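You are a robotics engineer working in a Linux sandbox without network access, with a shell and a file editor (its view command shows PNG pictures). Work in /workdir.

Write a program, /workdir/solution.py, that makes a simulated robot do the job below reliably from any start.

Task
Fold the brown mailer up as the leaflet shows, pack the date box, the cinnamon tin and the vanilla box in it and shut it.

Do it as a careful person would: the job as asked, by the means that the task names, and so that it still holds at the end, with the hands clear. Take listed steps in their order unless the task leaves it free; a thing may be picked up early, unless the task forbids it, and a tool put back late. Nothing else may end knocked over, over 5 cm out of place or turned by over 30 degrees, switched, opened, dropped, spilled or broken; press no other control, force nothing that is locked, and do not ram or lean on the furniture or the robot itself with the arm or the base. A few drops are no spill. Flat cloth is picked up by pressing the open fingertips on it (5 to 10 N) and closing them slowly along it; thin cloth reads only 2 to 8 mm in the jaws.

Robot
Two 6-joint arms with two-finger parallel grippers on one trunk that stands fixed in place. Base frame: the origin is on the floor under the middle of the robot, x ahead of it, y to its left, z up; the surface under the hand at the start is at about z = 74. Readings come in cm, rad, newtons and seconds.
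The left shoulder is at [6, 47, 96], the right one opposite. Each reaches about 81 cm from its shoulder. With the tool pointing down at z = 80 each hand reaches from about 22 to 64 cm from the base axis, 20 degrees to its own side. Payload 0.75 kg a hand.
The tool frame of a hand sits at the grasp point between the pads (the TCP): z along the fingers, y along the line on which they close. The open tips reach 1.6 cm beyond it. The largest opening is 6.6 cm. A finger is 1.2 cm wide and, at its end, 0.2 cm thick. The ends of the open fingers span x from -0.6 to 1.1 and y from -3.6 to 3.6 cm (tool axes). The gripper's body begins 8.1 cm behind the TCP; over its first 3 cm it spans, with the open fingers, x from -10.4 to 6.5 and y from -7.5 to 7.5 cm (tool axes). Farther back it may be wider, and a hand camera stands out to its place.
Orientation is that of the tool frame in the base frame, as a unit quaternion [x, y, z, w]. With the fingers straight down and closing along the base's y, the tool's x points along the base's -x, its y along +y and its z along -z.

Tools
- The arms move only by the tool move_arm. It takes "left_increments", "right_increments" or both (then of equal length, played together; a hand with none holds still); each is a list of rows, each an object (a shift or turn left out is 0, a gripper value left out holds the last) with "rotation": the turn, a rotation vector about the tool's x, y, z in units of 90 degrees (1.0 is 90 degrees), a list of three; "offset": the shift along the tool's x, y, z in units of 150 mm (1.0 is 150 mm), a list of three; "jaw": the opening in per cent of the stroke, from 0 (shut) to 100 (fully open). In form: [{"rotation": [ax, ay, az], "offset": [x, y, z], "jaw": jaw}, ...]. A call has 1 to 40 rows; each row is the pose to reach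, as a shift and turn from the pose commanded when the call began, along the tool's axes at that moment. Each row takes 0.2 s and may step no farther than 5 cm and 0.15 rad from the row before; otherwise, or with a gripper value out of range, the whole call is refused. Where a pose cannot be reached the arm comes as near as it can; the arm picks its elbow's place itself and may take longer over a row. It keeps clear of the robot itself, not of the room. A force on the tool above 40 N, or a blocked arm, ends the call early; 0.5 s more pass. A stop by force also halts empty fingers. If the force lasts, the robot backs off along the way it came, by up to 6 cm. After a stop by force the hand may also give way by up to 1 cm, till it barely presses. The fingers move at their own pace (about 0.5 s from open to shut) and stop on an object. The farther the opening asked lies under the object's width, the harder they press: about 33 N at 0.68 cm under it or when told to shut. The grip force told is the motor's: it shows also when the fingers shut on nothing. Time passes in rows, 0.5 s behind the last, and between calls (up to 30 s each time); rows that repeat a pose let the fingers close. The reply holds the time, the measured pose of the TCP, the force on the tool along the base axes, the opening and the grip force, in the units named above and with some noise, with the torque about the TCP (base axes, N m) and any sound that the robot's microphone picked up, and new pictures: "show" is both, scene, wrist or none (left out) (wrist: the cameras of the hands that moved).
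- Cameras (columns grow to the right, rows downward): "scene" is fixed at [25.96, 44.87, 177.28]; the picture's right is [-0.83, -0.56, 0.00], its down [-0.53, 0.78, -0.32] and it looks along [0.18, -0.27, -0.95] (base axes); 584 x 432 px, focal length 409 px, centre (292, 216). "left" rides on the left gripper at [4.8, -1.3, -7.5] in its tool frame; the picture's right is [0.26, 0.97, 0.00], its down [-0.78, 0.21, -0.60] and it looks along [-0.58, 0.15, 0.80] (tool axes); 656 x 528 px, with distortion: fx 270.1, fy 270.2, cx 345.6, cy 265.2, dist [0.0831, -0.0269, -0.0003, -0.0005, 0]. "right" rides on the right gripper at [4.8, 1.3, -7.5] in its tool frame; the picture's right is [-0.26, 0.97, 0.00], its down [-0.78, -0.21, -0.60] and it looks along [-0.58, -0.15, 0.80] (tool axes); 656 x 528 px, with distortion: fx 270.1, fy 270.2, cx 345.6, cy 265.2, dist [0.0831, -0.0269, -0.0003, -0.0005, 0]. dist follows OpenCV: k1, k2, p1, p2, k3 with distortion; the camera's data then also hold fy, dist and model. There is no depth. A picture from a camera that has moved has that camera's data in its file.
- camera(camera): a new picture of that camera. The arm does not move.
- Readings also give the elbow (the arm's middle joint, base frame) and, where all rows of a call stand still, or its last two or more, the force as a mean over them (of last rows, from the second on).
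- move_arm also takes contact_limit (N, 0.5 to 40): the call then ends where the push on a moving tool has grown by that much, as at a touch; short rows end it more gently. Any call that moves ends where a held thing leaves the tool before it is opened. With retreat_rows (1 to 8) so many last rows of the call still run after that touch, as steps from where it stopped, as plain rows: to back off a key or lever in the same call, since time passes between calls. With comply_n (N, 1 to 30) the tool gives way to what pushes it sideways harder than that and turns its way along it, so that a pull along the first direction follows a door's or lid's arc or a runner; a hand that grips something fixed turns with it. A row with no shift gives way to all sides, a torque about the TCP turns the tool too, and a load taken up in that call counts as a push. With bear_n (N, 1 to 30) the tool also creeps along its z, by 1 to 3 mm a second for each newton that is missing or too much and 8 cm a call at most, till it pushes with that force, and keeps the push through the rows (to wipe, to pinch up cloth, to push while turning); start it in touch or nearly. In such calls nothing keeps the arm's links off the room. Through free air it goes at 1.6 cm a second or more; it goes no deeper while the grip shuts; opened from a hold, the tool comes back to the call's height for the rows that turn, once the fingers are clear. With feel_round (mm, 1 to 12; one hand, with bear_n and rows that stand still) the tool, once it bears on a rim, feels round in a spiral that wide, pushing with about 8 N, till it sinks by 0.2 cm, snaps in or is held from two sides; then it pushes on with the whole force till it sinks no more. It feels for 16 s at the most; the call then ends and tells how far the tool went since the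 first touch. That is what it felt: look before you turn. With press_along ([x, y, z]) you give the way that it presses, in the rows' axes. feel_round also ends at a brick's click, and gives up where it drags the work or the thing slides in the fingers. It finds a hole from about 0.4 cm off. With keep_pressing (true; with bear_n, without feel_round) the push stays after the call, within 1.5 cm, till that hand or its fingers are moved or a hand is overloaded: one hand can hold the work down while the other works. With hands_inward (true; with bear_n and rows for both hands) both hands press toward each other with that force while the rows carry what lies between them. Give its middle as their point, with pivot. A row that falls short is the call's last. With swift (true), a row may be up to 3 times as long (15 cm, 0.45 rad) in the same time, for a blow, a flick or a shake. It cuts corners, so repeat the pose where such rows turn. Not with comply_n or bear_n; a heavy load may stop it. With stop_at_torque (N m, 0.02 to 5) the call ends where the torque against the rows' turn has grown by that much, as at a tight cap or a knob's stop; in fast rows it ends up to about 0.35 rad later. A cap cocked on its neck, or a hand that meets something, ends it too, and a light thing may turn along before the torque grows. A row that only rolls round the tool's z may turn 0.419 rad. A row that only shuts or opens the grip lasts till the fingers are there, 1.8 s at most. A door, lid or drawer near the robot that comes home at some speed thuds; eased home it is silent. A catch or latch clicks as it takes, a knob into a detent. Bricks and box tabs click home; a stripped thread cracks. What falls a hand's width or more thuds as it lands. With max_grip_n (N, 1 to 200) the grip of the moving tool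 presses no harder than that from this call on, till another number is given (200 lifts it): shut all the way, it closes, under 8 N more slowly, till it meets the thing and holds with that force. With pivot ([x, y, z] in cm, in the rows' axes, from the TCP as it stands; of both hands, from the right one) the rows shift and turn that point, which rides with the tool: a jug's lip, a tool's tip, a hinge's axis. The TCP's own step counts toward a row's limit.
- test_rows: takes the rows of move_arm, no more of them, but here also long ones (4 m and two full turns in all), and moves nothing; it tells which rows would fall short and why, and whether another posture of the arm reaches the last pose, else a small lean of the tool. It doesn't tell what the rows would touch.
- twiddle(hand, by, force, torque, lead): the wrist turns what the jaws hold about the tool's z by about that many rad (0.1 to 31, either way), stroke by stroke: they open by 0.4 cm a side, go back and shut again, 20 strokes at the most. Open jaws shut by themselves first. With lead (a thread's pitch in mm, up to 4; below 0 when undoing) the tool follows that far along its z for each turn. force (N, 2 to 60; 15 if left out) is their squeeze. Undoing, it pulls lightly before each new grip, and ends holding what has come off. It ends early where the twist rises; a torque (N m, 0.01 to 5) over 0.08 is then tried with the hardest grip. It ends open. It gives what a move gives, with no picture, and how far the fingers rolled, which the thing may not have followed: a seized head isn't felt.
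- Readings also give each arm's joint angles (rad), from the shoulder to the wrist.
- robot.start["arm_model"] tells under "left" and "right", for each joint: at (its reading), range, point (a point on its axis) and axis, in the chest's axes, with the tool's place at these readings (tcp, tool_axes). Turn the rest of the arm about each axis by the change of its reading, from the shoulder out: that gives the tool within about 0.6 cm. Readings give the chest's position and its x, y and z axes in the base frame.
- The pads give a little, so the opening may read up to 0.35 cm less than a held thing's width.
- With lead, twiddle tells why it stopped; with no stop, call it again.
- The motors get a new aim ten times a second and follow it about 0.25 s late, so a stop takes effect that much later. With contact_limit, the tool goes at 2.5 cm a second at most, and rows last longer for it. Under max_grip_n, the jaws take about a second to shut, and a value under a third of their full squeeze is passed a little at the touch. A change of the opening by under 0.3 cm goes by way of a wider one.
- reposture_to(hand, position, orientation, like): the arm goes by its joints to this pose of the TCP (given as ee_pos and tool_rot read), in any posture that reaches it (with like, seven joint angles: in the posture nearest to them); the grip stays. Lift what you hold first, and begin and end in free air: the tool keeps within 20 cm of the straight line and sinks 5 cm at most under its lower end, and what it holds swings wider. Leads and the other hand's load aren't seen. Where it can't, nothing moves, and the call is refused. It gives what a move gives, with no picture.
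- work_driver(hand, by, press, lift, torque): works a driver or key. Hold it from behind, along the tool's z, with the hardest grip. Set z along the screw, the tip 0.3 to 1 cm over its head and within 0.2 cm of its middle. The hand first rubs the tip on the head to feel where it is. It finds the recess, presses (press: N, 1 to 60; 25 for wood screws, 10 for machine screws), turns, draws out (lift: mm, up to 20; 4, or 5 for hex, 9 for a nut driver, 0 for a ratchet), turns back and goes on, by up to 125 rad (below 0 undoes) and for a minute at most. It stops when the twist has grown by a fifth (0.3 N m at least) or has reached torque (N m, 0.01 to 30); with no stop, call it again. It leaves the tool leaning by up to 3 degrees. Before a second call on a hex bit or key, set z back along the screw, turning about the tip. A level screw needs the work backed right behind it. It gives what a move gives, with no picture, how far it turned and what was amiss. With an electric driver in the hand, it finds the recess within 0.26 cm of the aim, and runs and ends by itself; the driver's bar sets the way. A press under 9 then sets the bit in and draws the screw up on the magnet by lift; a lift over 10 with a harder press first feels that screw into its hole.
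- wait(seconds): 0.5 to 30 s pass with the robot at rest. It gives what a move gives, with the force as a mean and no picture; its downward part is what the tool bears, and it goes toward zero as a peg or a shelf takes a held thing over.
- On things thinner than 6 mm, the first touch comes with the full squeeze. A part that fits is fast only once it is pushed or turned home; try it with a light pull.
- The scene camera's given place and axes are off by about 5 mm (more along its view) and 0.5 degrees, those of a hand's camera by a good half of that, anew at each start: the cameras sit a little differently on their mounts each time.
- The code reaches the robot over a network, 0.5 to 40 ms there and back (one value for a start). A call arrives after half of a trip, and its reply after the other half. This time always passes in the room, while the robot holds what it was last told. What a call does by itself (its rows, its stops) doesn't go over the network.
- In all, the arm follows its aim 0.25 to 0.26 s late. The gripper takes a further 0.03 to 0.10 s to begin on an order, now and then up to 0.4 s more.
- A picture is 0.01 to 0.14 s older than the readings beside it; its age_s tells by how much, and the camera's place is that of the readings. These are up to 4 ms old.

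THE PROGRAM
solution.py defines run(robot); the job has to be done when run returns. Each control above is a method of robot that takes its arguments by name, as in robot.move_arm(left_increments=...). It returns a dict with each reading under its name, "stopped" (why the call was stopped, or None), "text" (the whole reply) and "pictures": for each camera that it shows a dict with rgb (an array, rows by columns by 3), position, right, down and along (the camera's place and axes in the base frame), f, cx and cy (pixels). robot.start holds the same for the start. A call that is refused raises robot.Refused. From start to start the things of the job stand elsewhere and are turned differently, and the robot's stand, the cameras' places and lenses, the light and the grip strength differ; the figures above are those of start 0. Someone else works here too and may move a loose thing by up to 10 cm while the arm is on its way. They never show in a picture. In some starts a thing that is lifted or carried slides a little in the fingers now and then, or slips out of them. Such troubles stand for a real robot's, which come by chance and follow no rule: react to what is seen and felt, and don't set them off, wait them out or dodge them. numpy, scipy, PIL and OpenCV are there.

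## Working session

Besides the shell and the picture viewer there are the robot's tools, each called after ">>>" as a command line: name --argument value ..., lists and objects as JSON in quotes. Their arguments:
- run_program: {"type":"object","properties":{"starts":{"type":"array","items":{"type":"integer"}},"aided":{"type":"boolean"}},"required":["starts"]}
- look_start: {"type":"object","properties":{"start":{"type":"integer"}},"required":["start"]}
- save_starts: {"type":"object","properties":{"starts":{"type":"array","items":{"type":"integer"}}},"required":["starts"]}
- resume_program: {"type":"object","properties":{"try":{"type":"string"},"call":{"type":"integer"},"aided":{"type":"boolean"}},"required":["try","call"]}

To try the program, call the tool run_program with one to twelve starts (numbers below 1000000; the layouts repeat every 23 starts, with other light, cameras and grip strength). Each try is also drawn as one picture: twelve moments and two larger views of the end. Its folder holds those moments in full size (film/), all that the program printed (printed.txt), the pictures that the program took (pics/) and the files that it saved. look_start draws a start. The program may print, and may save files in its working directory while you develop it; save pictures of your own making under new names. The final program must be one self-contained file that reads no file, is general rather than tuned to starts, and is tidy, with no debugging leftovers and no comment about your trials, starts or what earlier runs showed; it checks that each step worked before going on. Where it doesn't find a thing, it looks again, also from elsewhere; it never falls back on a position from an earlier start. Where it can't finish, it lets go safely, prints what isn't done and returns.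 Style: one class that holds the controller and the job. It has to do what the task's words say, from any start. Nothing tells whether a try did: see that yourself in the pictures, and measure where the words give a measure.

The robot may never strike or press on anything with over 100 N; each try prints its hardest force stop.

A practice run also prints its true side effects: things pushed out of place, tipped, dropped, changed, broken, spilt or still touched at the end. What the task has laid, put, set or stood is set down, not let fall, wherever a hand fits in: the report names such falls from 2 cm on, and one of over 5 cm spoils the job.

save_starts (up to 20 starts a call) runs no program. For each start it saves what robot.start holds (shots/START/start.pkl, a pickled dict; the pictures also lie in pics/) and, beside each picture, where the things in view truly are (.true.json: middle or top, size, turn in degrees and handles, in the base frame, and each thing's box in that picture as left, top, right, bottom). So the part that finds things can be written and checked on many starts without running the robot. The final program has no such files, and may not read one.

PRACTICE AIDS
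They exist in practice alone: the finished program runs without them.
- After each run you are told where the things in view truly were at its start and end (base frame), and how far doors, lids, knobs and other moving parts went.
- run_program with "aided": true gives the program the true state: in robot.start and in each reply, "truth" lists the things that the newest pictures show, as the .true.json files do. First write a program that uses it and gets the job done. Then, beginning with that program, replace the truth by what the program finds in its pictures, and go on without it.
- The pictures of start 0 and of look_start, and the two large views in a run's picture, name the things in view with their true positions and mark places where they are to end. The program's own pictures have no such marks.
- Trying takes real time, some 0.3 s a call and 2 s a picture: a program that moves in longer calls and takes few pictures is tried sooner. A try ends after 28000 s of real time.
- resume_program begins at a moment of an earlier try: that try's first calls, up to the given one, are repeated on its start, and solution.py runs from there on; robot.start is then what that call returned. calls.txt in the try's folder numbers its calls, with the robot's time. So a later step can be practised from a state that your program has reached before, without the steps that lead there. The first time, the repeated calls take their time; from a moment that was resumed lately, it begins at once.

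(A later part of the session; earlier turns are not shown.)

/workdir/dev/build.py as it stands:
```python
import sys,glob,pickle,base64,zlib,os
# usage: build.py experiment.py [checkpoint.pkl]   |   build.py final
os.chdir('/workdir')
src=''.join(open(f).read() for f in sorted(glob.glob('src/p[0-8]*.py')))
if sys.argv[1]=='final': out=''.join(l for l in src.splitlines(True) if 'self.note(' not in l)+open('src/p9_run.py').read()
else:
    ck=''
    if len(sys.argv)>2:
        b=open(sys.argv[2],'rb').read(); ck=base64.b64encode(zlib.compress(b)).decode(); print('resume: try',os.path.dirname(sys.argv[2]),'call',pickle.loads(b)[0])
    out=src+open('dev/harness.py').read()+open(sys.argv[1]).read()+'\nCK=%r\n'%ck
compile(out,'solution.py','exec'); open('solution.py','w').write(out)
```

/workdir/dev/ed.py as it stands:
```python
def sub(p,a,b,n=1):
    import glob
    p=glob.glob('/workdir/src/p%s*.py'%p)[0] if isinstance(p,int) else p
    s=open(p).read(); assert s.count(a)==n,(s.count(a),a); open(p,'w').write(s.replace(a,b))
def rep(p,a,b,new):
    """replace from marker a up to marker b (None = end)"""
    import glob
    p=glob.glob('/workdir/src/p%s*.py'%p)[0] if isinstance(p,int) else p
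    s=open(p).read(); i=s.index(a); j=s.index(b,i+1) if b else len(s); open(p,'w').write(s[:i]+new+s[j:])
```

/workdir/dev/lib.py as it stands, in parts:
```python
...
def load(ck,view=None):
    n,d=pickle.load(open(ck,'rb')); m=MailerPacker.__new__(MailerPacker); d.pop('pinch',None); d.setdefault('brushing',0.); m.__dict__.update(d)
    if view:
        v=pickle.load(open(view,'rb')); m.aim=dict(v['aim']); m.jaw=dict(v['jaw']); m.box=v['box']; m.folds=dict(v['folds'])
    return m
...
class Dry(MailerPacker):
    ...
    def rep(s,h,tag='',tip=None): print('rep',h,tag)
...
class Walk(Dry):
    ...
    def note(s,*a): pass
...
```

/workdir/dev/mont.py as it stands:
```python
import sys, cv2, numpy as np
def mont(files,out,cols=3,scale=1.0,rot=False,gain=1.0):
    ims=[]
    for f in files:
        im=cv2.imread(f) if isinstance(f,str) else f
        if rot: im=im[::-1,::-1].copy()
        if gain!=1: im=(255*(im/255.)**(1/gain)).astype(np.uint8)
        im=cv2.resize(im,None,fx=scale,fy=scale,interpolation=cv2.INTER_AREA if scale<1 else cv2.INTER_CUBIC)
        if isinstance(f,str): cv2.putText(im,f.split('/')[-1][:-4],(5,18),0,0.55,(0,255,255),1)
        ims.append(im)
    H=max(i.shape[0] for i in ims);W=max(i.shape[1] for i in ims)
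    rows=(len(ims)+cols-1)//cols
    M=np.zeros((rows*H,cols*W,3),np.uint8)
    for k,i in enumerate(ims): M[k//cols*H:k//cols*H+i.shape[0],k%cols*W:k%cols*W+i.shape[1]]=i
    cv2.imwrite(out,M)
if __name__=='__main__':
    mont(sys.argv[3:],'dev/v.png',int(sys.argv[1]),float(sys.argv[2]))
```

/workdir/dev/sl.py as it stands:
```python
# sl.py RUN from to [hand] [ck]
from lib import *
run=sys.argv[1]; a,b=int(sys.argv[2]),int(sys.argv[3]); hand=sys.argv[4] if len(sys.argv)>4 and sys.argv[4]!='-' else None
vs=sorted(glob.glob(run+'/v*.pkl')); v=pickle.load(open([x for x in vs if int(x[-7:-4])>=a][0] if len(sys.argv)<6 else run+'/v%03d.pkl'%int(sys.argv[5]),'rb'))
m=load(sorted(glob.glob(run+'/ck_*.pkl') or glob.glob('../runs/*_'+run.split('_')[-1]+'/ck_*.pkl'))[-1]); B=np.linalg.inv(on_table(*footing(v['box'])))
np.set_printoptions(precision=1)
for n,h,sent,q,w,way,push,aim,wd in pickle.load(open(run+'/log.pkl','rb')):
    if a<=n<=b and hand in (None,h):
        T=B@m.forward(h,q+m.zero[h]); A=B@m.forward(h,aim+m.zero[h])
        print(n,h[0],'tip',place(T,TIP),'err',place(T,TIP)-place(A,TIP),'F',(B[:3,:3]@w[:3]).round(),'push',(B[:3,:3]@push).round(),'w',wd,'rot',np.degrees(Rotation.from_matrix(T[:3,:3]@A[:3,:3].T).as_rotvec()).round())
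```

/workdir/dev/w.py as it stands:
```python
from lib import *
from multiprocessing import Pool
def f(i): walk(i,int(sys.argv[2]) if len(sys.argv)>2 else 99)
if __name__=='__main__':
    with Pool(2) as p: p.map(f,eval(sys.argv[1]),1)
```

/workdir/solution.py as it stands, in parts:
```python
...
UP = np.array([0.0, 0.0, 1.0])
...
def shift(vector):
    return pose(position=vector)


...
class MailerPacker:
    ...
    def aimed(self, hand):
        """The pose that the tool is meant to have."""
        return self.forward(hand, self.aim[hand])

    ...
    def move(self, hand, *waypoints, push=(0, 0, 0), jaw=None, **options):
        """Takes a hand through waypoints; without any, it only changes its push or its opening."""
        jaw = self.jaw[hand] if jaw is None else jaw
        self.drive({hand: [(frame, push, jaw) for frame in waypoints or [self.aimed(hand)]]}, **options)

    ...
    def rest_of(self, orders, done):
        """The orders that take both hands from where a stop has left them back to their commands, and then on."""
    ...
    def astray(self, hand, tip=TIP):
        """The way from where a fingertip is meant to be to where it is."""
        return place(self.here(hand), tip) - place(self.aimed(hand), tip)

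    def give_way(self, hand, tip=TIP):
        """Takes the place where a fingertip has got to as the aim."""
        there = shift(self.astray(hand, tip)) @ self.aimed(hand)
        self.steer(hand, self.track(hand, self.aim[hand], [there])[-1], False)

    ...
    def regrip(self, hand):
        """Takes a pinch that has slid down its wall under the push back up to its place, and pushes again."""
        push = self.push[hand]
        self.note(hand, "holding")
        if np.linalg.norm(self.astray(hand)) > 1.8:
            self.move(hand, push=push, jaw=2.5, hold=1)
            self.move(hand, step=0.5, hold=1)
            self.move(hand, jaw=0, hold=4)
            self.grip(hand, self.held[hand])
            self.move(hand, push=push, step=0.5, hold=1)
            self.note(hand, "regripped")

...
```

```bash
cd /workdir/dev; OMP_NUM_THREADS=1 python3 sl.py ../runs/085_start119 195 203 right | cut -c1-200;  OMP_NUM_THREADS=1 python3 sl.py ../runs/085_start119 305 339 right | cut -c1-200
```

```text
196 r tip [ 9.1 -6.7  1.9] err [ 1.2 -0.4 -3. ] F [0. 1. 6.] push [  0.   0. -15.] w 0.7 rot [-1. -3.  1.]
197 r tip [ 9.1 -6.7  1.9] err [ 1.2 -0.4 -3. ] F [2. 1. 7.] push [  0.   0. -15.] w 0.19 rot [-0. -3.  1.]
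199 r tip [ 9.  -6.7  1.9] err [ 1.1 -0.4 -3. ] F [-3.  1. -0.] push [  0.   0. -15.] w 2.52 rot [-0. -3.  1.]
200 r tip [ 8.8 -6.7  2.3] err [ 0.9 -0.4 -2.6] F [-1.  1. -1.] push [0. 0. 0.] w 2.51 rot [-1. -2.  0.]
201 r tip [ 8.7 -6.7  2.7] err [ 0.7 -0.3 -2.2] F [-2.  1. -1.] push [0. 0. 0.] w 0.18 rot [-1. -2.  0.]
202 r tip [ 9.2 -6.9  1.7] err [ 1.3 -0.5 -3.2] F [-1.  1.  6.] push [  0.   0. -15.] w 0.18 rot [-1. -3.  1.]
307 r tip [-5.9 -6.6  1.5] err [-1.8 -0.1 -3.5] F [ 1. -0.  1.] push [  0.   0. -15.] w 0.77 rot [ 0.  4. -0.]
308 r tip [-5.9 -6.6  1.5] err [-1.9 -0.1 -3.5] F [-1.  1.  4.] push [  0.   0. -15.] w 0.21 rot [ 0.  4. -0.]
310 r tip [-6.1 -6.6  1.3] err [-2.  -0.1 -3.7] F [1. 1. 1.] push [  0.   0. -15.] w 2.49 rot [ 0.  4. -0.]
311 r tip [-5.2 -6.7  2.5] err [-1.1 -0.2 -2.5] F [ 0.  0. -2.] push [0. 0. 0.] w 2.49 rot [ 0.  3. -0.]
312 r tip [-5.  -6.6  3. ] err [-0.9 -0.1 -2. ] F [1. 0. 0.] push [0. 0. 0.] w 0.2 rot [ 0.  2. -0.]
313 r tip [-5.1 -6.5  2.7] err [-1.1 -0.  -2.3] F [-1.  1.  7.] push [  0.   0. -15.] w 0.2 rot [ 1.  3. -0.]
334 r tip [-5.2 -6.6  2.7] err [-1.1 -0.1 -2.3] F [-2. -0.  7.] push [  0.   0. -13.] w 0.21 rot [ 1.  3. -0.]
335 r tip [-5.1 -6.6  2.6] err [-1.1 -0.1 -2.4] F [ 4. -0.  0.] push [  0.   0. -13.] w 2.48 rot [ 1.  3. -0.]
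336 r tip [-4.9 -6.5  3. ] err [-0.8 -0.1 -2. ] F [ 2. -1. -2.] push [0. 0. 0.] w 2.48 rot [-0.  2. -0.]
337 r tip [-4.8 -6.3  3.1] err [-0.8  0.1 -1.9] F [-0. -0. -0.] push [0. 0. 0.] w 0.17 rot [ 0.  2. -0.]
338 r tip [-5.  -6.2  2.8] err [-1.   0.3 -2.2] F [ 2. -1.  7.] push [  0.   0. -13.] w 0.17 rot [ 1.  2. -1.]
```

```bash
cd /workdir/dev; cat > x1.py <<'EOF'
from ed import *
rep(7,'''        push = self.push[hand]
        self.note(hand, "holding")''','''            self.move(hand, jaw=0, hold=4)''','''        push, meant = self.push[hand], self.aimed(hand)
        self.note(hand, "holding")
        if np.linalg.norm(self.astray(hand)) > 1.8:
            self.give_way(hand)
            self.move(hand, jaw=2.5, hold=1)
            self.move(hand, shift(0.5 * UP) @ meant, meant, step=0.8, hold=1)
''')
EOF
python3 x1.py; cd ..; cp -r src src_ctx19a; python3 dev/build.py final; wc solution.py; python3 -m pyflakes solution.py 2>/dev/null; awk 'length>120' solution.py | wc -l; grep -n "note\|open(\|pickle" solution.py | head; cd dev; OMP_NUM_THREADS=1 python3 w.py "[2]" | tail -3; cat > x4.py <<'EOF'
from lib import *
m=load('../runs/085_start119/ck_s3.pkl')
o={'left':[(shift((0,0,k))@m.sent['left'],3) for k in range(6)]}
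r=m.rest_of(o,2); print({h:[(np.round(f[:3,3],1).tolist(),j) for f,j in p] for h,p in r.items()})
EOF
python3 x4.py
```

```text
  2134  13780 118175 solution.py
0
 2 (40 23 -66) | (36 23 -100) 0s | (38 23 -90) 2s | (35 18 64) 1s | 4 0s | 5 0s | (33 11 -5) 0s | 7 0s | 8 0s | 9 0s
{'left': [([32.6, 60.1, 103.0], 3), ([32.8, 60.2, 104.5], 3), ([32.8, 60.2, 104.5], 3), ([32.8, 60.2, 104.5], 3), ([32.8, 60.2, 105.5], 3), ([32.8, 60.2, 106.5], 3), ([32.8, 60.2, 107.5], 3)], 'right': [([31.8, 12.8, 77.4], 0.0), ([31.8, 12.8, 77.4], 0.0), ([31.8, 12.8, 77.4], 0.0), ([31.8, 12.8, 77.4], 0.0), ([31.8, 12.8, 77.4], 0.0), ([31.8, 12.8, 77.4], 0.0), ([31.8, 12.8, 77.4], 0.0)]}
```

>>> run_program --starts '[232,234,239,242,244,245,246,247,248,250,251,252]'

```text
start 232: the program ran to its end; ended at 814 s after 496 calls; force stops 0; side effects: none; picture: runs/086_start232/film.png
truly, at the start (base frame, cm): brown mailer middle [39.7, 22.7, 74.1], turned -66.0 degrees; date box middle [41.9, -26.5, 76.4], turned -86.0 degrees; brown mailer inside top [40.1, 22.8, 74.3], turned -66.0 degrees; cinnamon tin middle [50.4, -25.3, 76.4], turned -82.0 degrees; vanilla box middle [58.0, -24.3, 76.4], turned -79.0 degrees; brown mailer right front ear middle [36.2, 7.0, 74.1], turned to -0.0 degrees (shut 90.0, open 0.0); brown mailer front wall middle [30.8, 18.6, 74.1], turned to 0.0 degrees (shut 90.0, open 0.0); brown mailer right outer wall middle [45.5, 9.9, 74.1], turned to 0.0 degrees (shut 90.0, open 0.0); brown mailer right wall top middle [47.2, 6.3, 74.1], turned to 0.0 degrees (shut 90.0, open 0.0); brown mailer right inner wall middle [48.8, 2.7, 74.1], turned to 0.0 degrees (shut 90.0, open 0.0); goods board middle [49.9, -25.4, 74.8], turned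 -82.0 degrees; brown mailer left front ear middle [25.6, 30.3, 74.1], turned to -0.0 degrees (shut 90.0, open 0.0); brown mailer right back ear middle [53.8, 15.1, 74.1], turned to 0.0 degrees (shut 90.0, open 0.0); brown mailer back wall middle [48.7, 26.7, 74.1], turned to -0.0 degrees (shut 90.0, open 0.0); brown mailer left outer wall middle [33.9, 35.4, 74.1], turned to 0.0 degrees (shut 90.0, open 0.0); brown mailer left wall top middle [32.3, 39.0, 74.1], turned to 0.0 degrees (shut 90.0, open 0.0)
truly, at the end (base frame, cm): brown mailer middle [33.4, 11.7, 74.1], turned -6.0 degrees; date box middle [33.3, 11.6, 75.1], turned -95.0 degrees; brown mailer inside top [33.4, 12.1, 74.3], turned -6.0 degrees; red napkin middle [65.3, 66.2, 77.5]
truly, parts that move: brown mailer right front ear turns from 90 (shut) to 0 (open) degrees: -0 at the start, -0 to 152 on the way, 89.6 at the end; brown mailer front wall turns from 90 (shut) to 0 (open) degrees: 0 at the start, 0 to 90.7 on the way, 88.7 at the end; brown mailer right outer wall turns from 90 (shut) to 0 (open) degrees: 0 at the start, -5.2 to 90.4 on the way, 89.7 at the end; brown mailer right wall top turns from 90 (shut) to 0 (open) degrees: 0 at the start, -0.9 to 98 on the way, 80.9 at the end; brown mailer right inner wall turns from 90 (shut) to 0 (open) degrees: 0 at the start, -0.6 to 109.6 on the way, 98.4 at the end; brown mailer left front ear turns from 90 (shut) to 0 (open) degrees: -0 at the start, -0 to 155.1 on the way, 89.7 at the end; brown mailer right back ear turns from 90 (shut) to 0 (open) degrees: 0 at the start, -72.2 to 150.9 on the way, 89.6 at the end; brown mailer back wall turns from 90 (shut) to 0 (open) degrees: -0 at the start, -0 to 94.9 on the way, 91.1 at the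 end
The mailer is folded, packed and shut.

start 234: the program ran to its end; ended at 815 s after 492 calls; force stops 0; side effects: none; picture: runs/086_start234/film.png
truly, at the start (base frame, cm): brown mailer middle [30.7, 14.4, 74.1], turned -74.0 degrees; date box middle [40.5, -32.4, 76.4], turned -62.0 degrees; brown mailer inside top [31.1, 14.5, 74.3], turned -74.0 degrees; cinnamon tin middle [47.7, -28.0, 76.4], turned -59.0 degrees; vanilla box middle [54.3, -24.0, 76.4], turned -56.0 degrees; goods board middle [47.3, -28.3, 74.8], turned -59.0 degrees; brown mailer front wall middle [21.3, 11.8, 74.1], turned to 0.0 degrees (shut 90.0, open 0.0); brown mailer right front ear middle [24.9, -0.5, 74.1], turned to -0.0 degrees (shut 90.0, open 0.0); brown mailer right outer wall middle [34.5, 0.9, 74.1], turned to 0.0 degrees (shut 90.0, open 0.0); brown mailer right inner wall middle [36.6, -6.7, 74.1], turned to 0.0 degrees (shut 90.0, open 0.0); brown mailer back wall middle [40.2, 17.1, 74.1], turned to -0.0 degrees (shut 90.0, open 0.0); brown mailer right wall top middle [35.6, -2.9, 74.1], turned to 0.0 degrees (shut 90.0, open 0.0); brown mailer right back ear middle [43.5, 4.7, 74.1], turned to 0.0 degrees (shut 90.0, open 0.0); brown mailer left front ear middle [18.0, 24.1, 74.1], turned to -0.0 degrees (shut 90.0, open 0.0); brown mailer left outer wall middle [27.0, 27.9, 74.1], turned to 0.0 degrees (shut 90.0, open 0.0); brown mailer left back ear middle [36.6, 29.3, 74.1], turned to 0.0 degrees (shut 90.0, open 0.0)
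truly, at the end (base frame, cm): brown mailer middle [33.4, 13.1, 74.1], turned -4.0 degrees; date box middle [33.0, 13.0, 75.1], turned -93.0 degrees; brown mailer inside top [33.4, 13.5, 74.3], turned -4.0 degrees; cinnamon tin middle [33.1, 13.0, 76.8], turned -94.0 degrees; vanilla box middle [32.9, 12.7, 78.4], turned 176.0 degrees; red napkin middle [60.3, 61.2, 77.5]; blue tea towel middle [65.7, 64.4, 75.9]; linen basket middle [67.7, 62.3, 77.2], turned 0.0 degrees; goods board middle [47.3, -28.3, 74.8], turned -59.0 degrees
truly, parts that move: brown mailer front wall turns from 90 (shut) to 0 (open) degrees: 0 at the start, 0 to 92.2 on the way, 88.3 at the end; brown mailer right front ear turns from 90 (shut) to 0 (open) degrees: -0 at the start, -0 to 151.7 on the way, 89.6 at the end; brown mailer right outer wall turns from 90 (shut) to 0 (open) degrees: 0 at the start, -5.1 to 90.4 on the way, 89.7 at the end; brown mailer right inner wall turns from 90 (shut) to 0 (open) degrees: 0 at the start, -0.8 to 103.8 on the way, 98.8 at the end; brown mailer back wall turns from 90 (shut) to 0 (open) degrees: -0 at the start, -0.7 to 93.4 on the way, 91 at the end; brown mailer right wall top turns from 90 (shut) to 0 (open) degrees: 0 at the start, -1.1 to 98.3 on the way, 80.6 at the end; brown mailer right back ear turns from 90 (shut) to 0 (open) degrees: 0 at the start, -71.7 to 147.7 on the way, 89.6 at the end; brown mailer left front ear turns from 90 (shut) to 0 (open) degrees: -0 at the start, -0 to 159.5 on the way, 89.7 at the end
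The mailer is folded, packed and shut.

start 239: the program ran to its end; ended at 817 s after 497 calls; force stops 0; side effects: none; picture: runs/086_start239/film.png
truly, at the start (base frame, cm): brown mailer middle [38.4, 31.8, 74.1], turned -92.0 degrees; date box middle [35.1, -21.4, 76.4], turned -4.0 degrees; brown mailer inside top [38.8, 31.8, 74.3], turned -92.0 degrees; cinnamon tin middle [35.1, -12.9, 76.4], turned 0.0 degrees; vanilla box middle [35.2, -5.2, 76.4], turned 3.0 degrees; goods board middle [35.1, -13.4, 74.8], turned 0.0 degrees; brown mailer front wall middle [28.6, 32.2, 74.1], turned to 0.0 degrees (shut 90.0, open 0.0); brown mailer back wall middle [48.2, 31.4, 74.1], turned to -0.0 degrees (shut 90.0, open 0.0); brown mailer right outer wall middle [37.8, 17.9, 74.1], turned to 0.0 degrees (shut 90.0, open 0.0); brown mailer right front ear middle [28.2, 19.5, 74.1], turned to -0.0 degrees (shut 90.0, open 0.0); brown mailer left outer wall middle [39.0, 45.8, 74.1], turned to 0.0 degrees (shut 90.0, open 0.0); brown mailer right back ear middle [47.5, 18.7, 74.1], turned to 0.0 degrees (shut 90.0, open 0.0); brown mailer right inner wall middle [37.5, 10.0, 74.1], turned to 0.0 degrees (shut 90.0, open 0.0); brown mailer right wall top middle [37.7, 13.9, 74.1], turned to 0.0 degrees (shut 90.0, open 0.0); brown mailer left front ear middle [29.2, 45.0, 74.1], turned to -0.0 degrees (shut 90.0, open 0.0); brown mailer left back ear middle [48.6, 44.2, 74.1], turned to 0.0 degrees (shut 90.0, open 0.0)
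truly, at the end (base frame, cm): brown mailer middle [34.0, 11.8, 74.1], turned -4.0 degrees; date box middle [33.7, 11.6, 75.1], turned -95.0 degrees; brown mailer inside top [34.0, 12.2, 74.3], turned -4.0 degrees; cinnamon tin middle [33.6, 11.6, 76.8], turned -95.0 degrees; vanilla box middle [33.6, 11.1, 78.4], turned -5.0 degrees; red napkin middle [65.3, 76.2, 77.5]
truly, parts that move: brown mailer front wall turns from 90 (shut) to 0 (open) degrees: 0 at the start, 0 to 90.6 on the way, 89.3 at the end; brown mailer back wall turns from 90 (shut) to 0 (open) degrees: -0 at the start, -0.4 to 160.9 on the way, 91.1 at the end; brown mailer right outer wall turns from 90 (shut) to 0 (open) degrees: 0 at the start, -4.9 to 90.5 on the way, 89.7 at the end; brown mailer right front ear turns from 90 (shut) to 0 (open) degrees: -0 at the start, -0 to 154.3 on the way, 89.6 at the end; brown mailer left outer wall turns from 90 (shut) to 0 (open) degrees: 0 at the start, -0.9 to 90.4 on the way, 89.7 at the end; brown mailer right back ear turns from 90 (shut) to 0 (open) degrees: 0 at the start, -74 to 150.1 on the way, 89.6 at the end; brown mailer right inner wall turns from 90 (shut) to 0 (open) degrees: 0 at the start, -0.9 to 100.1 on the way, 98.5 at the end; brown mailer right wall top turns from 90 (shut) to 0 (open) degrees: 0 at the start, -1.1 to 97.9 on the way, 80.9 at the end
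The mailer is folded, packed and shut.

start 242: the program ran to its end; ended at 846 s after 508 calls; force stops 0; side effects: none; picture: runs/086_start242/film.png
truly, at the start (base frame, cm): brown mailer middle [34.3, 24.9, 74.1], turned -87.0 degrees; date box middle [47.7, -20.0, 76.4], turned 67.0 degrees; brown mailer inside top [34.7, 24.9, 74.3], turned -87.0 degrees; cinnamon tin middle [39.7, -17.1, 76.4], turned 70.0 degrees; vanilla box middle [32.4, -14.5, 76.4], turned 74.0 degrees; goods board middle [40.2, -17.3, 74.8], turned 70.0 degrees; brown mailer right inner wall middle [35.6, 3.0, 74.1], turned to 0.0 degrees (shut 90.0, open 0.0); brown mailer back wall middle [44.1, 25.5, 74.1], turned to -0.0 degrees (shut 90.0, open 0.0); brown mailer right wall top middle [35.4, 7.0, 74.1], turned to 0.0 degrees (shut 90.0, open 0.0); brown mailer right back ear middle [44.7, 12.7, 74.1], turned to 0.0 degrees (shut 90.0, open 0.0); brown mailer left back ear middle [43.2, 38.2, 74.1], turned to 0.0 degrees (shut 90.0, open 0.0); brown mailer right outer wall middle [35.1, 10.9, 74.1], turned to 0.0 degrees (shut 90.0, open 0.0); brown mailer lid middle [53.7, 26.1, 74.1], turned to -0.0 degrees (shut 90.0, open 0.0); brown mailer front wall middle [24.6, 24.3, 74.1], turned to 0.0 degrees (shut 90.0, open 0.0); brown mailer left outer wall middle [33.5, 38.9, 74.1], turned to 0.0 degrees (shut 90.0, open 0.0); brown mailer right lid wing middle [54.4, 14.1, 74.1], turned to 0.0 degrees (shut 90.0, open 0.0)
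truly, at the end (base frame, cm): brown mailer middle [33.1, 10.3, 74.1], turned -4.0 degrees; brown mailer inside top [33.1, 10.7, 74.3], turned -4.0 degrees; cinnamon tin middle [33.1, 12.1, 76.8], turned 85.0 degrees; vanilla box middle [32.9, 11.7, 78.4], turned -3.0 degrees; red napkin middle [65.3, 66.2, 77.5]
truly, parts that move: brown mailer right inner wall turns from 90 (shut) to 0 (open) degrees: 0 at the start, -0.8 to 111 on the way, 96.6 at the end; brown mailer back wall turns from 90 (shut) to 0 (open) degrees: -0 at the start, -0.1 to 92.2 on the way, 91.1 at the end; brown mailer right wall top turns from 90 (shut) to 0 (open) degrees: 0 at the start, -1.1 to 98.3 on the way, 82.8 at the end; brown mailer right back ear turns from 90 (shut) to 0 (open) degrees: 0 at the start, -72.5 to 149.2 on the way, 89.5 at the end; brown mailer left back ear turns from 90 (shut) to 0 (open) degrees: 0 at the start, -65.9 to 147.1 on the way, 89.5 at the end; brown mailer right outer wall turns from 90 (shut) to 0 (open) degrees: 0 at the start, -5.1 to 90.4 on the way, 89.7 at the end; brown mailer lid turns from 90 (shut) to 0 (open) degrees: -0 at the start, -6.4 to 91.2 on the way, 91.2 at the end; brown mailer front wall turns from 90 (shut) to 0 (open) degrees: 0 at the start, 0 to 90.9 on the way, 89.3 at the end
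The mailer is folded, packed and shut.

start 244: the program ran to its end; ended at 793 s after 476 calls; force stops 0; side effects: none; picture: runs/086_start244/film.png
truly, at the start (base frame, cm): brown mailer middle [34.1, 19.9, 74.1], turned -79.0 degrees; date box middle [45.3, -16.5, 76.4], turned 170.0 degrees; brown mailer inside top [34.5, 20.0, 74.3], turned -79.0 degrees; cinnamon tin middle [44.2, -24.9, 76.4], turned 173.0 degrees; vanilla box middle [43.3, -32.6, 76.4], turned 176.0 degrees; brown mailer right outer wall middle [36.8, 6.2, 74.1], turned to -0.0 degrees (shut 90.0, open 0.0); brown mailer right front ear middle [27.1, 5.5, 74.1], turned to -0.0 degrees (shut 90.0, open 0.0); brown mailer right wall top middle [37.6, 2.3, 74.1], turned to 0.0 degrees (shut 90.0, open 0.0); brown mailer front wall middle [24.5, 18.0, 74.1], turned to 0.0 degrees (shut 90.0, open 0.0); brown mailer right back ear middle [46.1, 9.3, 74.1], turned to 0.0 degrees (shut 90.0, open 0.0); brown mailer right inner wall middle [38.4, -1.6, 74.1], turned to 0.0 degrees (shut 90.0, open 0.0); brown mailer back wall middle [43.7, 21.8, 74.1], turned to -0.0 degrees (shut 90.0, open 0.0); goods board middle [44.3, -24.4, 74.8], turned 173.0 degrees; brown mailer left front ear middle [22.2, 30.6, 74.1], turned to -0.0 degrees (shut 90.0, open 0.0); brown mailer left outer wall middle [31.4, 33.7, 74.1], turned to 0.0 degrees (shut 90.0, open 0.0); brown mailer right lid wing middle [55.5, 12.0, 74.1], turned to 0.0 degrees (shut 90.0, open 0.0)
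truly, at the end (base frame, cm): brown mailer middle [33.7, 12.6, 74.1], turned -2.0 degrees; date box middle [33.7, 12.1, 75.1], turned 88.0 degrees; brown mailer inside top [33.7, 13.0, 74.3], turned -2.0 degrees; vanilla box middle [33.8, 11.8, 78.4], turned -2.0 degrees; red napkin middle [65.3, 66.2, 77.5]
truly, parts that move: brown mailer right outer wall turns from 90 (shut) to 0 (open) degrees: -0 at the start, -6.3 to 90.3 on the way, 89.7 at the end; brown mailer right front ear turns from 90 (shut) to 0 (open) degrees: -0 at the start, -0 to 153 on the way, 89.7 at the end; brown mailer right wall top turns from 90 (shut) to 0 (open) degrees: 0 at the start, -1.1 to 98.3 on the way, 80.4 at the end; brown mailer front wall turns from 90 (shut) to 0 (open) degrees: 0 at the start, -0.6 to 91.4 on the way, 86.4 at the end; brown mailer right back ear turns from 90 (shut) to 0 (open) degrees: 0 at the start, -72 to 151.4 on the way, 89.6 at the end; brown mailer right inner wall turns from 90 (shut) to 0 (open) degrees: 0 at the start, -0.8 to 107.2 on the way, 98.9 at the end; brown mailer back wall turns from 90 (shut) to 0 (open) degrees: -0 at the start, -0.5 to 160 on the way, 91.1 at the end; brown mailer left front ear turns from 90 (shut) to 0 (open) degrees: -0 at the start, -0 to 163.5 on the way, 89.8 at the end
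The mailer is folded, packed and shut.

start 245: the program ran to its end; ended at 816 s after 486 calls; force stops 0; side effects: none; picture: runs/086_start245/film.png
truly, at the start (base frame, cm): brown mailer middle [44.4, 27.7, 74.1], turned -32.0 degrees; date box middle [35.4, -25.2, 76.4], turned -2.0 degrees; brown mailer inside top [44.6, 28.0, 74.3], turned -32.0 degrees; cinnamon tin middle [35.2, -16.8, 76.4], turned 1.0 degrees; vanilla box middle [35.0, -9.1, 76.4], turned 4.0 degrees; brown mailer front wall middle [39.2, 19.3, 74.1], turned to 0.0 degrees (shut 90.0, open 0.0); goods board middle [35.2, -17.3, 74.8], turned 1.0 degrees; brown mailer right front ear middle [50.2, 12.7, 74.1], turned to -0.0 degrees (shut 90.0, open 0.0); brown mailer right outer wall middle [56.3, 20.3, 74.1], turned to 0.0 degrees (shut 90.0, open 0.0); brown mailer back wall middle [49.5, 36.0, 74.1], turned to -0.0 degrees (shut 90.0, open 0.0); brown mailer left front ear middle [28.4, 26.1, 74.1], turned to -0.0 degrees (shut 90.0, open 0.0); brown mailer left outer wall middle [32.4, 35.0, 74.1], turned to 0.0 degrees (shut 90.0, open 0.0); brown mailer right wall top middle [59.7, 18.2, 74.1], turned to 0.0 degrees (shut 90.0, open 0.0); brown mailer right back ear middle [60.3, 29.2, 74.1], turned to 0.0 degrees (shut 90.0, open 0.0); brown mailer left back ear middle [38.6, 42.6, 74.1], turned to 0.0 degrees (shut 90.0, open 0.0); brown mailer left wall top middle [29.0, 37.1, 74.1], turned to 0.0 degrees (shut 90.0, open 0.0)
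truly, at the end (base frame, cm): brown mailer middle [33.7, 12.3, 74.1], turned -2.0 degrees; date box middle [33.5, 12.5, 75.1], turned -92.0 degrees; brown mailer inside top [33.7, 12.7, 74.3], turned -2.0 degrees; cinnamon tin middle [33.5, 12.0, 76.8], turned -93.0 degrees; vanilla box middle [33.3, 11.9, 78.4], turned -2.0 degrees; red napkin middle [60.3, 71.3, 77.5]; blue tea towel middle [65.6, 74.4, 75.9]
truly, parts that move: brown mailer front wall turns from 90 (shut) to 0 (open) degrees: 0 at the start, 0 to 91.4 on the way, 89.3 at the end; brown mailer right front ear turns from 90 (shut) to 0 (open) degrees: -0 at the start, -0 to 153.9 on the way, 89.6 at the end; brown mailer right outer wall turns from 90 (shut) to 0 (open) degrees: 0 at the start, -6.3 to 90.4 on the way, 89.7 at the end; brown mailer back wall turns from 90 (shut) to 0 (open) degrees: -0 at the start, -0.9 to 92.1 on the way, 91.1 at the end; brown mailer left front ear turns from 90 (shut) to 0 (open) degrees: -0 at the start, -0 to 165.9 on the way, 89.7 at the end; brown mailer left outer wall turns from 90 (shut) to 0 (open) degrees: 0 at the start, -0.4 to 90.4 on the way, 89.7 at the end; brown mailer right wall top turns from 90 (shut) to 0 (open) degrees: 0 at the start, -1 to 98.6 on the way, 81 at the end; brown mailer right back ear turns from 90 (shut) to 0 (open) degrees: 0 at the start, -72.9 to 151.1 on the way, 89.6 at the end
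Trouble in getting the vanilla box packed: the vanilla box is not in the hand
The mailer is folded, packed and shut.

start 246: the program ran to its end; ended at 945 s after 594 calls; force stops 0; side effects: none; picture: runs/086_start246/film.png
truly, at the start (base frame, cm): brown mailer middle [34.4, 32.0, 74.1], turned -114.0 degrees; date box middle [34.6, -19.7, 76.4], turned -46.0 degrees; brown mailer inside top [34.8, 31.9, 74.3], turned -114.0 degrees; cinnamon tin middle [40.3, -13.4, 76.4], turned -42.0 degrees; vanilla box middle [45.5, -7.7, 76.4], turned -39.0 degrees; brown mailer back wall middle [43.4, 28.1, 74.1], turned to -0.0 degrees (shut 90.0, open 0.0); brown mailer left back ear middle [48.4, 39.9, 74.1], turned to 0.0 degrees (shut 90.0, open 0.0); brown mailer lid middle [52.3, 24.2, 74.1], turned to -0.0 degrees (shut 90.0, open 0.0); brown mailer right back ear middle [38.2, 16.5, 74.1], turned to 0.0 degrees (shut 90.0, open 0.0); brown mailer left outer wall middle [40.0, 44.9, 74.1], turned to 0.0 degrees (shut 90.0, open 0.0); brown mailer left lid wing middle [57.0, 35.2, 74.1], turned to 0.0 degrees (shut 90.0, open 0.0); brown mailer right outer wall middle [28.8, 19.2, 74.1], turned to 0.0 degrees (shut 90.0, open 0.0); brown mailer front wall middle [25.5, 35.9, 74.1], turned to 0.0 degrees (shut 90.0, open 0.0); brown mailer right lid wing middle [47.5, 13.3, 74.1], turned to 0.0 degrees (shut 90.0, open 0.0); brown mailer left wall top middle [41.6, 48.5, 74.1], turned to 0.0 degrees (shut 90.0, open 0.0); brown mailer right wall top middle [27.2, 15.5, 74.1], turned to 0.0 degrees (shut 90.0, open 0.0)
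truly, at the end (base frame, cm): brown mailer middle [32.3, 13.3, 74.1], turned -2.0 degrees; date box middle [32.5, 13.0, 75.1], turned -91.0 degrees; brown mailer inside top [32.3, 13.7, 74.3], turned -2.0 degrees; cinnamon tin middle [32.4, 13.1, 76.8], turned -91.0 degrees; vanilla box middle [32.4, 12.8, 78.4], turned 178.0 degrees; red napkin middle [65.3, 76.2, 77.5]
truly, parts that move: brown mailer back wall turns from 90 (shut) to 0 (open) degrees: -0 at the start, -0.3 to 93.9 on the way, 91 at the end; brown mailer left back ear turns from 90 (shut) to 0 (open) degrees: 0 at the start, -66.1 to 149.7 on the way, 89.6 at the end; brown mailer lid turns from 90 (shut) to 0 (open) degrees: -0 at the start, -4.7 to 66.3 on the way, 39.8 at the end; brown mailer right back ear turns from 90 (shut) to 0 (open) degrees: 0 at the start, -72.7 to 151 on the way, 89.6 at the end; brown mailer left outer wall turns from 90 (shut) to 0 (open) degrees: 0 at the start, -0.6 to 90.4 on the way, 89.7 at the end; brown mailer left lid wing turns from 90 (shut) to 0 (open) degrees: 0 at the start, 0 to 155.2 on the way, 92.2 at the end; brown mailer right outer wall turns from 90 (shut) to 0 (open) degrees: 0 at the start, -5.6 to 90.4 on the way, 89.7 at the end; brown mailer front wall turns from 90 (shut) to 0 (open) degrees: 0 at the start, -0.6 to 90.8 on the way, 83.5 at the end
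Trouble in getting the lid shut: the mailer is not to be seen
Trouble in getting the lid shut: the mailer is not to be seen
Trouble in getting the lid shut: the mailer is not to be seen
Trouble in getting the lid shut: the mailer is not to be seen
Trouble in getting the lid shut: the mailer is not to be seen
Trouble in getting the lid shut: the mailer is not to be seen
Trouble in getting the lid shut: the mailer is not to be seen
Not done: the lid shut

start 247: the program ran to its end; ended at 789 s after 465 calls; force stops 0; side effects: none; picture: runs/086_start247/film.png
truly, at the start (base frame, cm): brown mailer middle [38.0, 22.5, 74.1], turned -66.0 degrees; date box middle [46.7, -31.0, 76.4], turned 15.0 degrees; brown mailer inside top [38.3, 22.7, 74.3], turned -66.0 degrees; cinnamon tin middle [44.1, -22.9, 76.4], turned 18.0 degrees; vanilla box middle [41.8, -15.6, 76.4], turned 21.0 degrees; brown mailer right front ear middle [34.4, 6.9, 74.1], turned to -0.0 degrees (shut 90.0, open 0.0); brown mailer front wall middle [29.1, 18.5, 74.1], turned to 0.0 degrees (shut 90.0, open 0.0); brown mailer right outer wall middle [43.7, 9.7, 74.1], turned to 0.0 degrees (shut 90.0, open 0.0); brown mailer right wall top middle [45.3, 6.1, 74.1], turned to 0.0 degrees (shut 90.0, open 0.0); brown mailer right inner wall middle [46.9, 2.5, 74.1], turned to 0.0 degrees (shut 90.0, open 0.0); brown mailer right back ear middle [52.0, 14.8, 74.1], turned to 0.0 degrees (shut 90.0, open 0.0); brown mailer left front ear middle [23.9, 30.2, 74.1], turned to -0.0 degrees (shut 90.0, open 0.0); brown mailer back wall middle [46.9, 26.5, 74.1], turned to -0.0 degrees (shut 90.0, open 0.0); brown mailer left outer wall middle [32.2, 35.3, 74.1], turned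 to 0.0 degrees (shut 90.0, open 0.0); goods board middle [44.3, -23.4, 74.8], turned 18.0 degrees; brown mailer left wall top middle [30.6, 38.9, 74.1], turned to 0.0 degrees (shut 90.0, open 0.0)
truly, at the end (base frame, cm): brown mailer middle [33.2, 11.4, 74.1], turned -2.0 degrees; brown mailer inside top [33.2, 11.8, 74.3], turned -2.0 degrees; vanilla box middle [32.8, 11.0, 78.4], turned -2.0 degrees; red napkin middle [65.3, 66.2, 77.5]
truly, parts that move: brown mailer right front ear turns from 90 (shut) to 0 (open) degrees: -0 at the start, -0 to 153.4 on the way, 89.6 at the end; brown mailer front wall turns from 90 (shut) to 0 (open) degrees: 0 at the start, -0.6 to 91.1 on the way, 89.3 at the end; brown mailer right outer wall turns from 90 (shut) to 0 (open) degrees: 0 at the start, -6.2 to 90.3 on the way, 89.7 at the end; brown mailer right wall top turns from 90 (shut) to 0 (open) degrees: 0 at the start, -1 to 98.7 on the way, 80.6 at the end; brown mailer right inner wall turns from 90 (shut) to 0 (open) degrees: 0 at the start, -0.8 to 100.5 on the way, 98.8 at the end; brown mailer right back ear turns from 90 (shut) to 0 (open) degrees: 0 at the start, -73.1 to 150.1 on the way, 89.6 at the end; brown mailer left front ear turns from 90 (shut) to 0 (open) degrees: -0 at the start, -0 to 161.1 on the way, 89.7 at the end; brown mailer back wall turns from 90 (shut) to 0 (open) degrees: -0 at the start, -0.3 to 154.6 on the way, 91.1 at the end
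The mailer is folded, packed and shut.

start 248: the program ran to its end; ended at 784 s after 465 calls; force stops 0; side effects: none; picture: runs/086_start248/film.png
truly, at the start (base frame, cm): brown mailer middle [34.2, 29.3, 74.1], turned -57.0 degrees; date box middle [47.3, -12.5, 76.4], turned 178.0 degrees; brown mailer inside top [34.6, 29.6, 74.3], turned -57.0 degrees; cinnamon tin middle [47.4, -21.0, 76.4], turned -179.0 degrees; vanilla box middle [47.6, -28.7, 76.4], turned -176.0 degrees; brown mailer right outer wall middle [41.9, 17.6, 74.1], turned to 0.0 degrees (shut 90.0, open 0.0); brown mailer right front ear middle [33.1, 13.4, 74.1], turned to -0.0 degrees (shut 90.0, open 0.0); brown mailer right wall top middle [44.0, 14.3, 74.1], turned to 0.0 degrees (shut 90.0, open 0.0); brown mailer right inner wall middle [46.2, 11.0, 74.1], turned to 0.0 degrees (shut 90.0, open 0.0); brown mailer right back ear middle [49.3, 23.9, 74.1], turned to 0.0 degrees (shut 90.0, open 0.0); brown mailer front wall middle [26.0, 24.0, 74.1], turned to 0.0 degrees (shut 90.0, open 0.0); brown mailer back wall middle [42.4, 34.7, 74.1], turned to -0.0 degrees (shut 90.0, open 0.0); brown mailer right lid wing middle [57.0, 30.0, 74.1], turned to 0.0 degrees (shut 90.0, open 0.0); brown mailer lid middle [50.5, 40.0, 74.1], turned to -0.0 degrees (shut 90.0, open 0.0); brown mailer left front ear middle [19.2, 34.8, 74.1], turned to -0.0 degrees (shut 90.0, open 0.0); brown mailer left outer wall middle [26.6, 41.1, 74.1], turned to 0.0 degrees (shut 90.0, open 0.0)
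truly, at the end (base frame, cm): brown mailer middle [33.8, 12.0, 74.1], turned -1.0 degrees; brown mailer inside top [33.8, 12.4, 74.3], turned -1.0 degrees; red napkin middle [60.3, 71.2, 77.5]; blue tea towel middle [65.7, 74.4, 75.9]
truly, parts that move: brown mailer right outer wall turns from 90 (shut) to 0 (open) degrees: 0 at the start, -6.8 to 90.4 on the way, 89.7 at the end; brown mailer right front ear turns from 90 (shut) to 0 (open) degrees: -0 at the start, -0 to 154.6 on the way, 89.6 at the end; brown mailer right wall top turns from 90 (shut) to 0 (open) degrees: 0 at the start, -1.1 to 98.5 on the way, 81.4 at the end; brown mailer right inner wall turns from 90 (shut) to 0 (open) degrees: 0 at the start, -0.8 to 106.4 on the way, 98 at the end; brown mailer right back ear turns from 90 (shut) to 0 (open) degrees: 0 at the start, -73.2 to 150.5 on the way, 89.6 at the end; brown mailer front wall turns from 90 (shut) to 0 (open) degrees: 0 at the start, 0 to 90.9 on the way, 89.3 at the end; brown mailer back wall turns from 90 (shut) to 0 (open) degrees: -0 at the start, -0.6 to 154.1 on the way, 91.1 at the end; brown mailer right lid wing turns from 90 (shut) to 0 (open) degrees: 0 at the start, 0 to 149.1 on the way, 89.2 at the end
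The mailer is folded, packed and shut.

start 250: the program ran to its end; ended at 800 s after 473 calls; force stops 0; side effects: none; picture: runs/086_start250/film.png
truly, at the start (base frame, cm): brown mailer middle [41.3, 29.7, 74.1], turned -54.0 degrees; date box middle [35.8, -9.9, 76.4], turned 178.0 degrees; brown mailer inside top [41.6, 30.0, 74.3], turned -54.0 degrees; cinnamon tin middle [36.0, -18.4, 76.4], turned -178.0 degrees; vanilla box middle [36.2, -26.1, 76.4], turned -175.0 degrees; goods board middle [36.0, -17.9, 74.8], turned -178.0 degrees; brown mailer front wall middle [33.4, 24.0, 74.1], turned to 0.0 degrees (shut 90.0, open 0.0); brown mailer right front ear middle [41.0, 13.7, 74.1], turned to -0.0 degrees (shut 90.0, open 0.0); brown mailer right outer wall middle [49.5, 18.4, 74.1], turned to 0.0 degrees (shut 90.0, open 0.0); brown mailer right wall top middle [51.9, 15.2, 74.1], turned to 0.0 degrees (shut 90.0, open 0.0); brown mailer left front ear middle [25.9, 34.3, 74.1], turned to -0.0 degrees (shut 90.0, open 0.0); brown mailer back wall middle [49.2, 35.5, 74.1], turned to -0.0 degrees (shut 90.0, open 0.0); brown mailer right inner wall middle [54.2, 12.0, 74.1], turned to 0.0 degrees (shut 90.0, open 0.0); brown mailer left outer wall middle [33.0, 41.0, 74.1], turned to 0.0 degrees (shut 90.0, open 0.0); brown mailer right back ear middle [56.6, 25.1, 74.1], turned to 0.0 degrees (shut 90.0, open 0.0); brown mailer left wall top middle [30.7, 44.3, 74.1], turned to 0.0 degrees (shut 90.0, open 0.0)
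truly, at the end (base frame, cm): brown mailer middle [33.9, 11.4, 74.1], turned -4.0 degrees; date box middle [33.8, 11.2, 75.1], turned 87.0 degrees; brown mailer inside top [34.0, 11.8, 74.3], turned -4.0 degrees; cinnamon tin middle [33.9, 11.4, 76.8], turned 87.0 degrees; vanilla box middle [34.1, 10.8, 78.4], turned 176.0 degrees; red napkin middle [60.3, 76.3, 77.5]
truly, parts that move: brown mailer front wall turns from 90 (shut) to 0 (open) degrees: 0 at the start, -0.3 to 91.3 on the way, 89.3 at the end; brown mailer right front ear turns from 90 (shut) to 0 (open) degrees: -0 at the start, -0 to 155.3 on the way, 89.6 at the end; brown mailer right outer wall turns from 90 (shut) to 0 (open) degrees: 0 at the start, -5.5 to 90.4 on the way, 89.7 at the end; brown mailer right wall top turns from 90 (shut) to 0 (open) degrees: 0 at the start, -0.9 to 98.2 on the way, 81.2 at the end; brown mailer left front ear turns from 90 (shut) to 0 (open) degrees: -0 at the start, -0 to 162 on the way, 89.8 at the end; brown mailer back wall turns from 90 (shut) to 0 (open) degrees: -0 at the start, -0.7 to 93.7 on the way, 91.1 at the end; brown mailer right inner wall turns from 90 (shut) to 0 (open) degrees: 0 at the start, -0.6 to 103.3 on the way, 98.2 at the end; brown mailer left outer wall turns from 90 (shut) to 0 (open) degrees: 0 at the start, 0 to 90.4 on the way, 89.7 at the end
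The mailer is folded, packed and shut.

start 251: the program ran to its end; ended at 765 s after 487 calls; force stops 0; side effects: none; picture: runs/086_start251/film.png
truly, at the start (base frame, cm): brown mailer middle [49.8, 30.7, 74.1], turned 6.0 degrees; date box middle [42.3, -9.3, 76.4], turned 150.0 degrees; brown mailer inside top [49.8, 31.1, 74.3], turned 6.0 degrees; cinnamon tin middle [38.5, -16.9, 76.4], turned 154.0 degrees; vanilla box middle [35.0, -23.8, 76.4], turned 157.0 degrees; brown mailer left front ear middle [38.1, 19.8, 74.1], turned to -0.0 degrees (shut 90.0, open 0.0); brown mailer left outer wall middle [35.9, 29.3, 74.1], turned to 0.0 degrees (shut 90.0, open 0.0); brown mailer left wall top middle [31.9, 28.9, 74.1], turned to 0.0 degrees (shut 90.0, open 0.0); brown mailer front wall middle [50.8, 21.0, 74.1], turned to 0.0 degrees (shut 90.0, open 0.0); brown mailer left inner wall middle [28.0, 28.6, 74.1], turned to 0.0 degrees (shut 90.0, open 0.0); brown mailer left back ear middle [36.2, 39.1, 74.1], turned to 0.0 degrees (shut 90.0, open 0.0); brown mailer back wall middle [48.9, 40.5, 74.1], turned to -0.0 degrees (shut 90.0, open 0.0); brown mailer right front ear middle [63.5, 22.4, 74.1], turned to -0.0 degrees (shut 90.0, open 0.0); brown mailer right outer wall middle [63.8, 32.1, 74.1], turned to 0.0 degrees (shut 90.0, open 0.0); goods board middle [38.7, -16.4, 74.8], turned 153.0 degrees; brown mailer left lid wing middle [36.0, 48.9, 74.1], turned to 0.0 degrees (shut 90.0, open 0.0)
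truly, at the end (base frame, cm): brown mailer middle [32.9, 10.6, 74.1], turned -5.0 degrees; date box middle [32.9, 10.4, 75.1], turned 84.0 degrees; brown mailer inside top [33.0, 11.0, 74.3], turned -5.0 degrees; cinnamon tin middle [32.8, 10.5, 76.8], turned 84.0 degrees; vanilla box middle [35.0, -23.8, 76.4], turned 157.0 degrees; red napkin middle [65.4, 71.2, 77.5]; brown mailer tuck flap middle [33.5, 16.3, 96.7], turned to -0.0 degrees (shut 90.0, open 0.0)
truly, parts that move: brown mailer left front ear turns from 90 (shut) to 0 (open) degrees: -0 at the start, -0 to 159 on the way, 89.6 at the end; brown mailer left outer wall turns from 90 (shut) to 0 (open) degrees: 0 at the start, -0.4 to 90.4 on the way, 89.7 at the end; brown mailer left wall top turns from 90 (shut) to 0 (open) degrees: 0 at the start, 0 to 98.4 on the way, 82.5 at the end; brown mailer front wall turns from 90 (shut) to 0 (open) degrees: 0 at the start, 0 to 90 on the way, 88.7 at the end; brown mailer left inner wall turns from 90 (shut) to 0 (open) degrees: 0 at the start, 0 to 106.4 on the way, 96.9 at the end; brown mailer left back ear turns from 90 (shut) to 0 (open) degrees: 0 at the start, -65.7 to 152.7 on the way, 89.6 at the end; brown mailer back wall turns from 90 (shut) to 0 (open) degrees: -0 at the start, -0.7 to 92.5 on the way, 90.9 at the end; brown mailer right front ear turns from 90 (shut) to 0 (open) degrees: -0 at the start, -0 to 153.1 on the way, 89.6 at the end
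Trouble in getting the vanilla box packed: the vanilla box has been moved
Trouble in getting the vanilla box packed: the vanilla box has been moved
Trouble in getting the vanilla box packed: the vanilla box has been moved
Trouble in getting the vanilla box packed: the vanilla box has been moved
Trouble in getting the vanilla box packed: the vanilla box has been moved
Trouble in getting the vanilla box packed: the vanilla box has been moved
Trouble in getting the vanilla box packed: the vanilla box has been moved
Not done: the vanilla box packed, the lid shut

start 252: the program ran to its end; ended at 776 s after 499 calls; force stops 0; side effects: none; picture: runs/086_start252/film.png
truly, at the start (base frame, cm): brown mailer middle [33.1, 22.1, 74.1], turned -86.0 degrees; date box middle [44.7, -27.6, 76.4], turned -55.0 degrees; brown mailer inside top [33.5, 22.1, 74.3], turned -86.0 degrees; cinnamon tin middle [51.4, -22.3, 76.4], turned -51.0 degrees; vanilla box middle [57.4, -17.4, 76.4], turned -48.0 degrees; brown mailer right outer wall middle [34.2, 8.1, 74.1], turned to 0.0 degrees (shut 90.0, open 0.0); brown mailer right front ear middle [24.4, 8.7, 74.1], turned to 0.0 degrees (shut 90.0, open 0.0); brown mailer front wall middle [23.4, 21.4, 74.1], turned to 0.0 degrees (shut 90.0, open 0.0); brown mailer right wall top middle [34.5, 4.2, 74.1], turned to 0.0 degrees (shut 90.0, open 0.0); brown mailer right back ear middle [43.7, 10.1, 74.1], turned to 0.0 degrees (shut 90.0, open 0.0); brown mailer back wall middle [42.9, 22.8, 74.1], turned to -0.0 degrees (shut 90.0, open 0.0); brown mailer right inner wall middle [34.7, 0.3, 74.1], turned to 0.0 degrees (shut 90.0, open 0.0); brown mailer left outer wall middle [32.1, 36.1, 74.1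], turned to 0.0 degrees (shut 90.0, open 0.0); brown mailer left front ear middle [22.6, 34.1, 74.1], turned to -0.0 degrees (shut 90.0, open 0.0); brown mailer right lid wing middle [53.4, 11.6, 74.1], turned to 0.0 degrees (shut 90.0, open 0.0); brown mailer lid middle [52.5, 23.5, 74.1], turned to -0.0 degrees (shut 90.0, open 0.0)
truly, at the end (base frame, cm): brown mailer middle [33.3, 11.5, 74.1], turned -5.0 degrees; date box middle [33.2, 11.4, 75.1], turned -95.0 degrees; brown mailer inside top [33.3, 11.9, 74.3], turned -5.0 degrees; cinnamon tin middle [33.1, 11.4, 76.8], turned -96.0 degrees; vanilla box middle [57.4, -17.4, 76.4], turned -48.0 degrees; red napkin middle [65.3, 66.2, 77.5]; brown mailer tuck flap middle [33.7, 17.3, 96.7], turned to -0.0 degrees (shut 90.0, open 0.0)
truly, parts that move: brown mailer right outer wall turns from 90 (shut) to 0 (open) degrees: 0 at the start, -6.1 to 90.3 on the way, 89.7 at the end; brown mailer right front ear turns from 90 (shut) to 0 (open) degrees: 0 at the start, 0 to 151.3 on the way, 89.5 at the end; brown mailer front wall turns from 90 (shut) to 0 (open) degrees: 0 at the start, 0 to 90.6 on the way, 87.9 at the end; brown mailer right wall top turns from 90 (shut) to 0 (open) degrees: 0 at the start, -1.1 to 97.7 on the way, 81 at the end; brown mailer right back ear turns from 90 (shut) to 0 (open) degrees: 0 at the start, -73.6 to 148.9 on the way, 89.6 at the end; brown mailer back wall turns from 90 (shut) to 0 (open) degrees: -0 at the start, -0.1 to 93.1 on the way, 90.5 at the end; brown mailer right inner wall turns from 90 (shut) to 0 (open) degrees: 0 at the start, -0.8 to 102.6 on the way, 98.4 at the end; brown mailer left outer wall turns from 90 (shut) to 0 (open) degrees: 0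 at the start, -0.4 to 90.4 on the way, 89.7 at the end
Trouble in getting the cinnamon tin packed: the cinnamon tin is not in the hand
Trouble in getting the vanilla box packed: the vanilla box has been moved
Trouble in getting the vanilla box packed: the vanilla box has been moved
Trouble in getting the vanilla box packed: the vanilla box has been moved
Trouble in getting the vanilla box packed: the vanilla box has been moved
Trouble in getting the vanilla box packed: the vanilla box has been moved
Trouble in getting the vanilla box packed: the vanilla box has been moved
Trouble in getting the vanilla box packed: the vanilla box has been moved
Not done: the vanilla box packed, the lid shut
```

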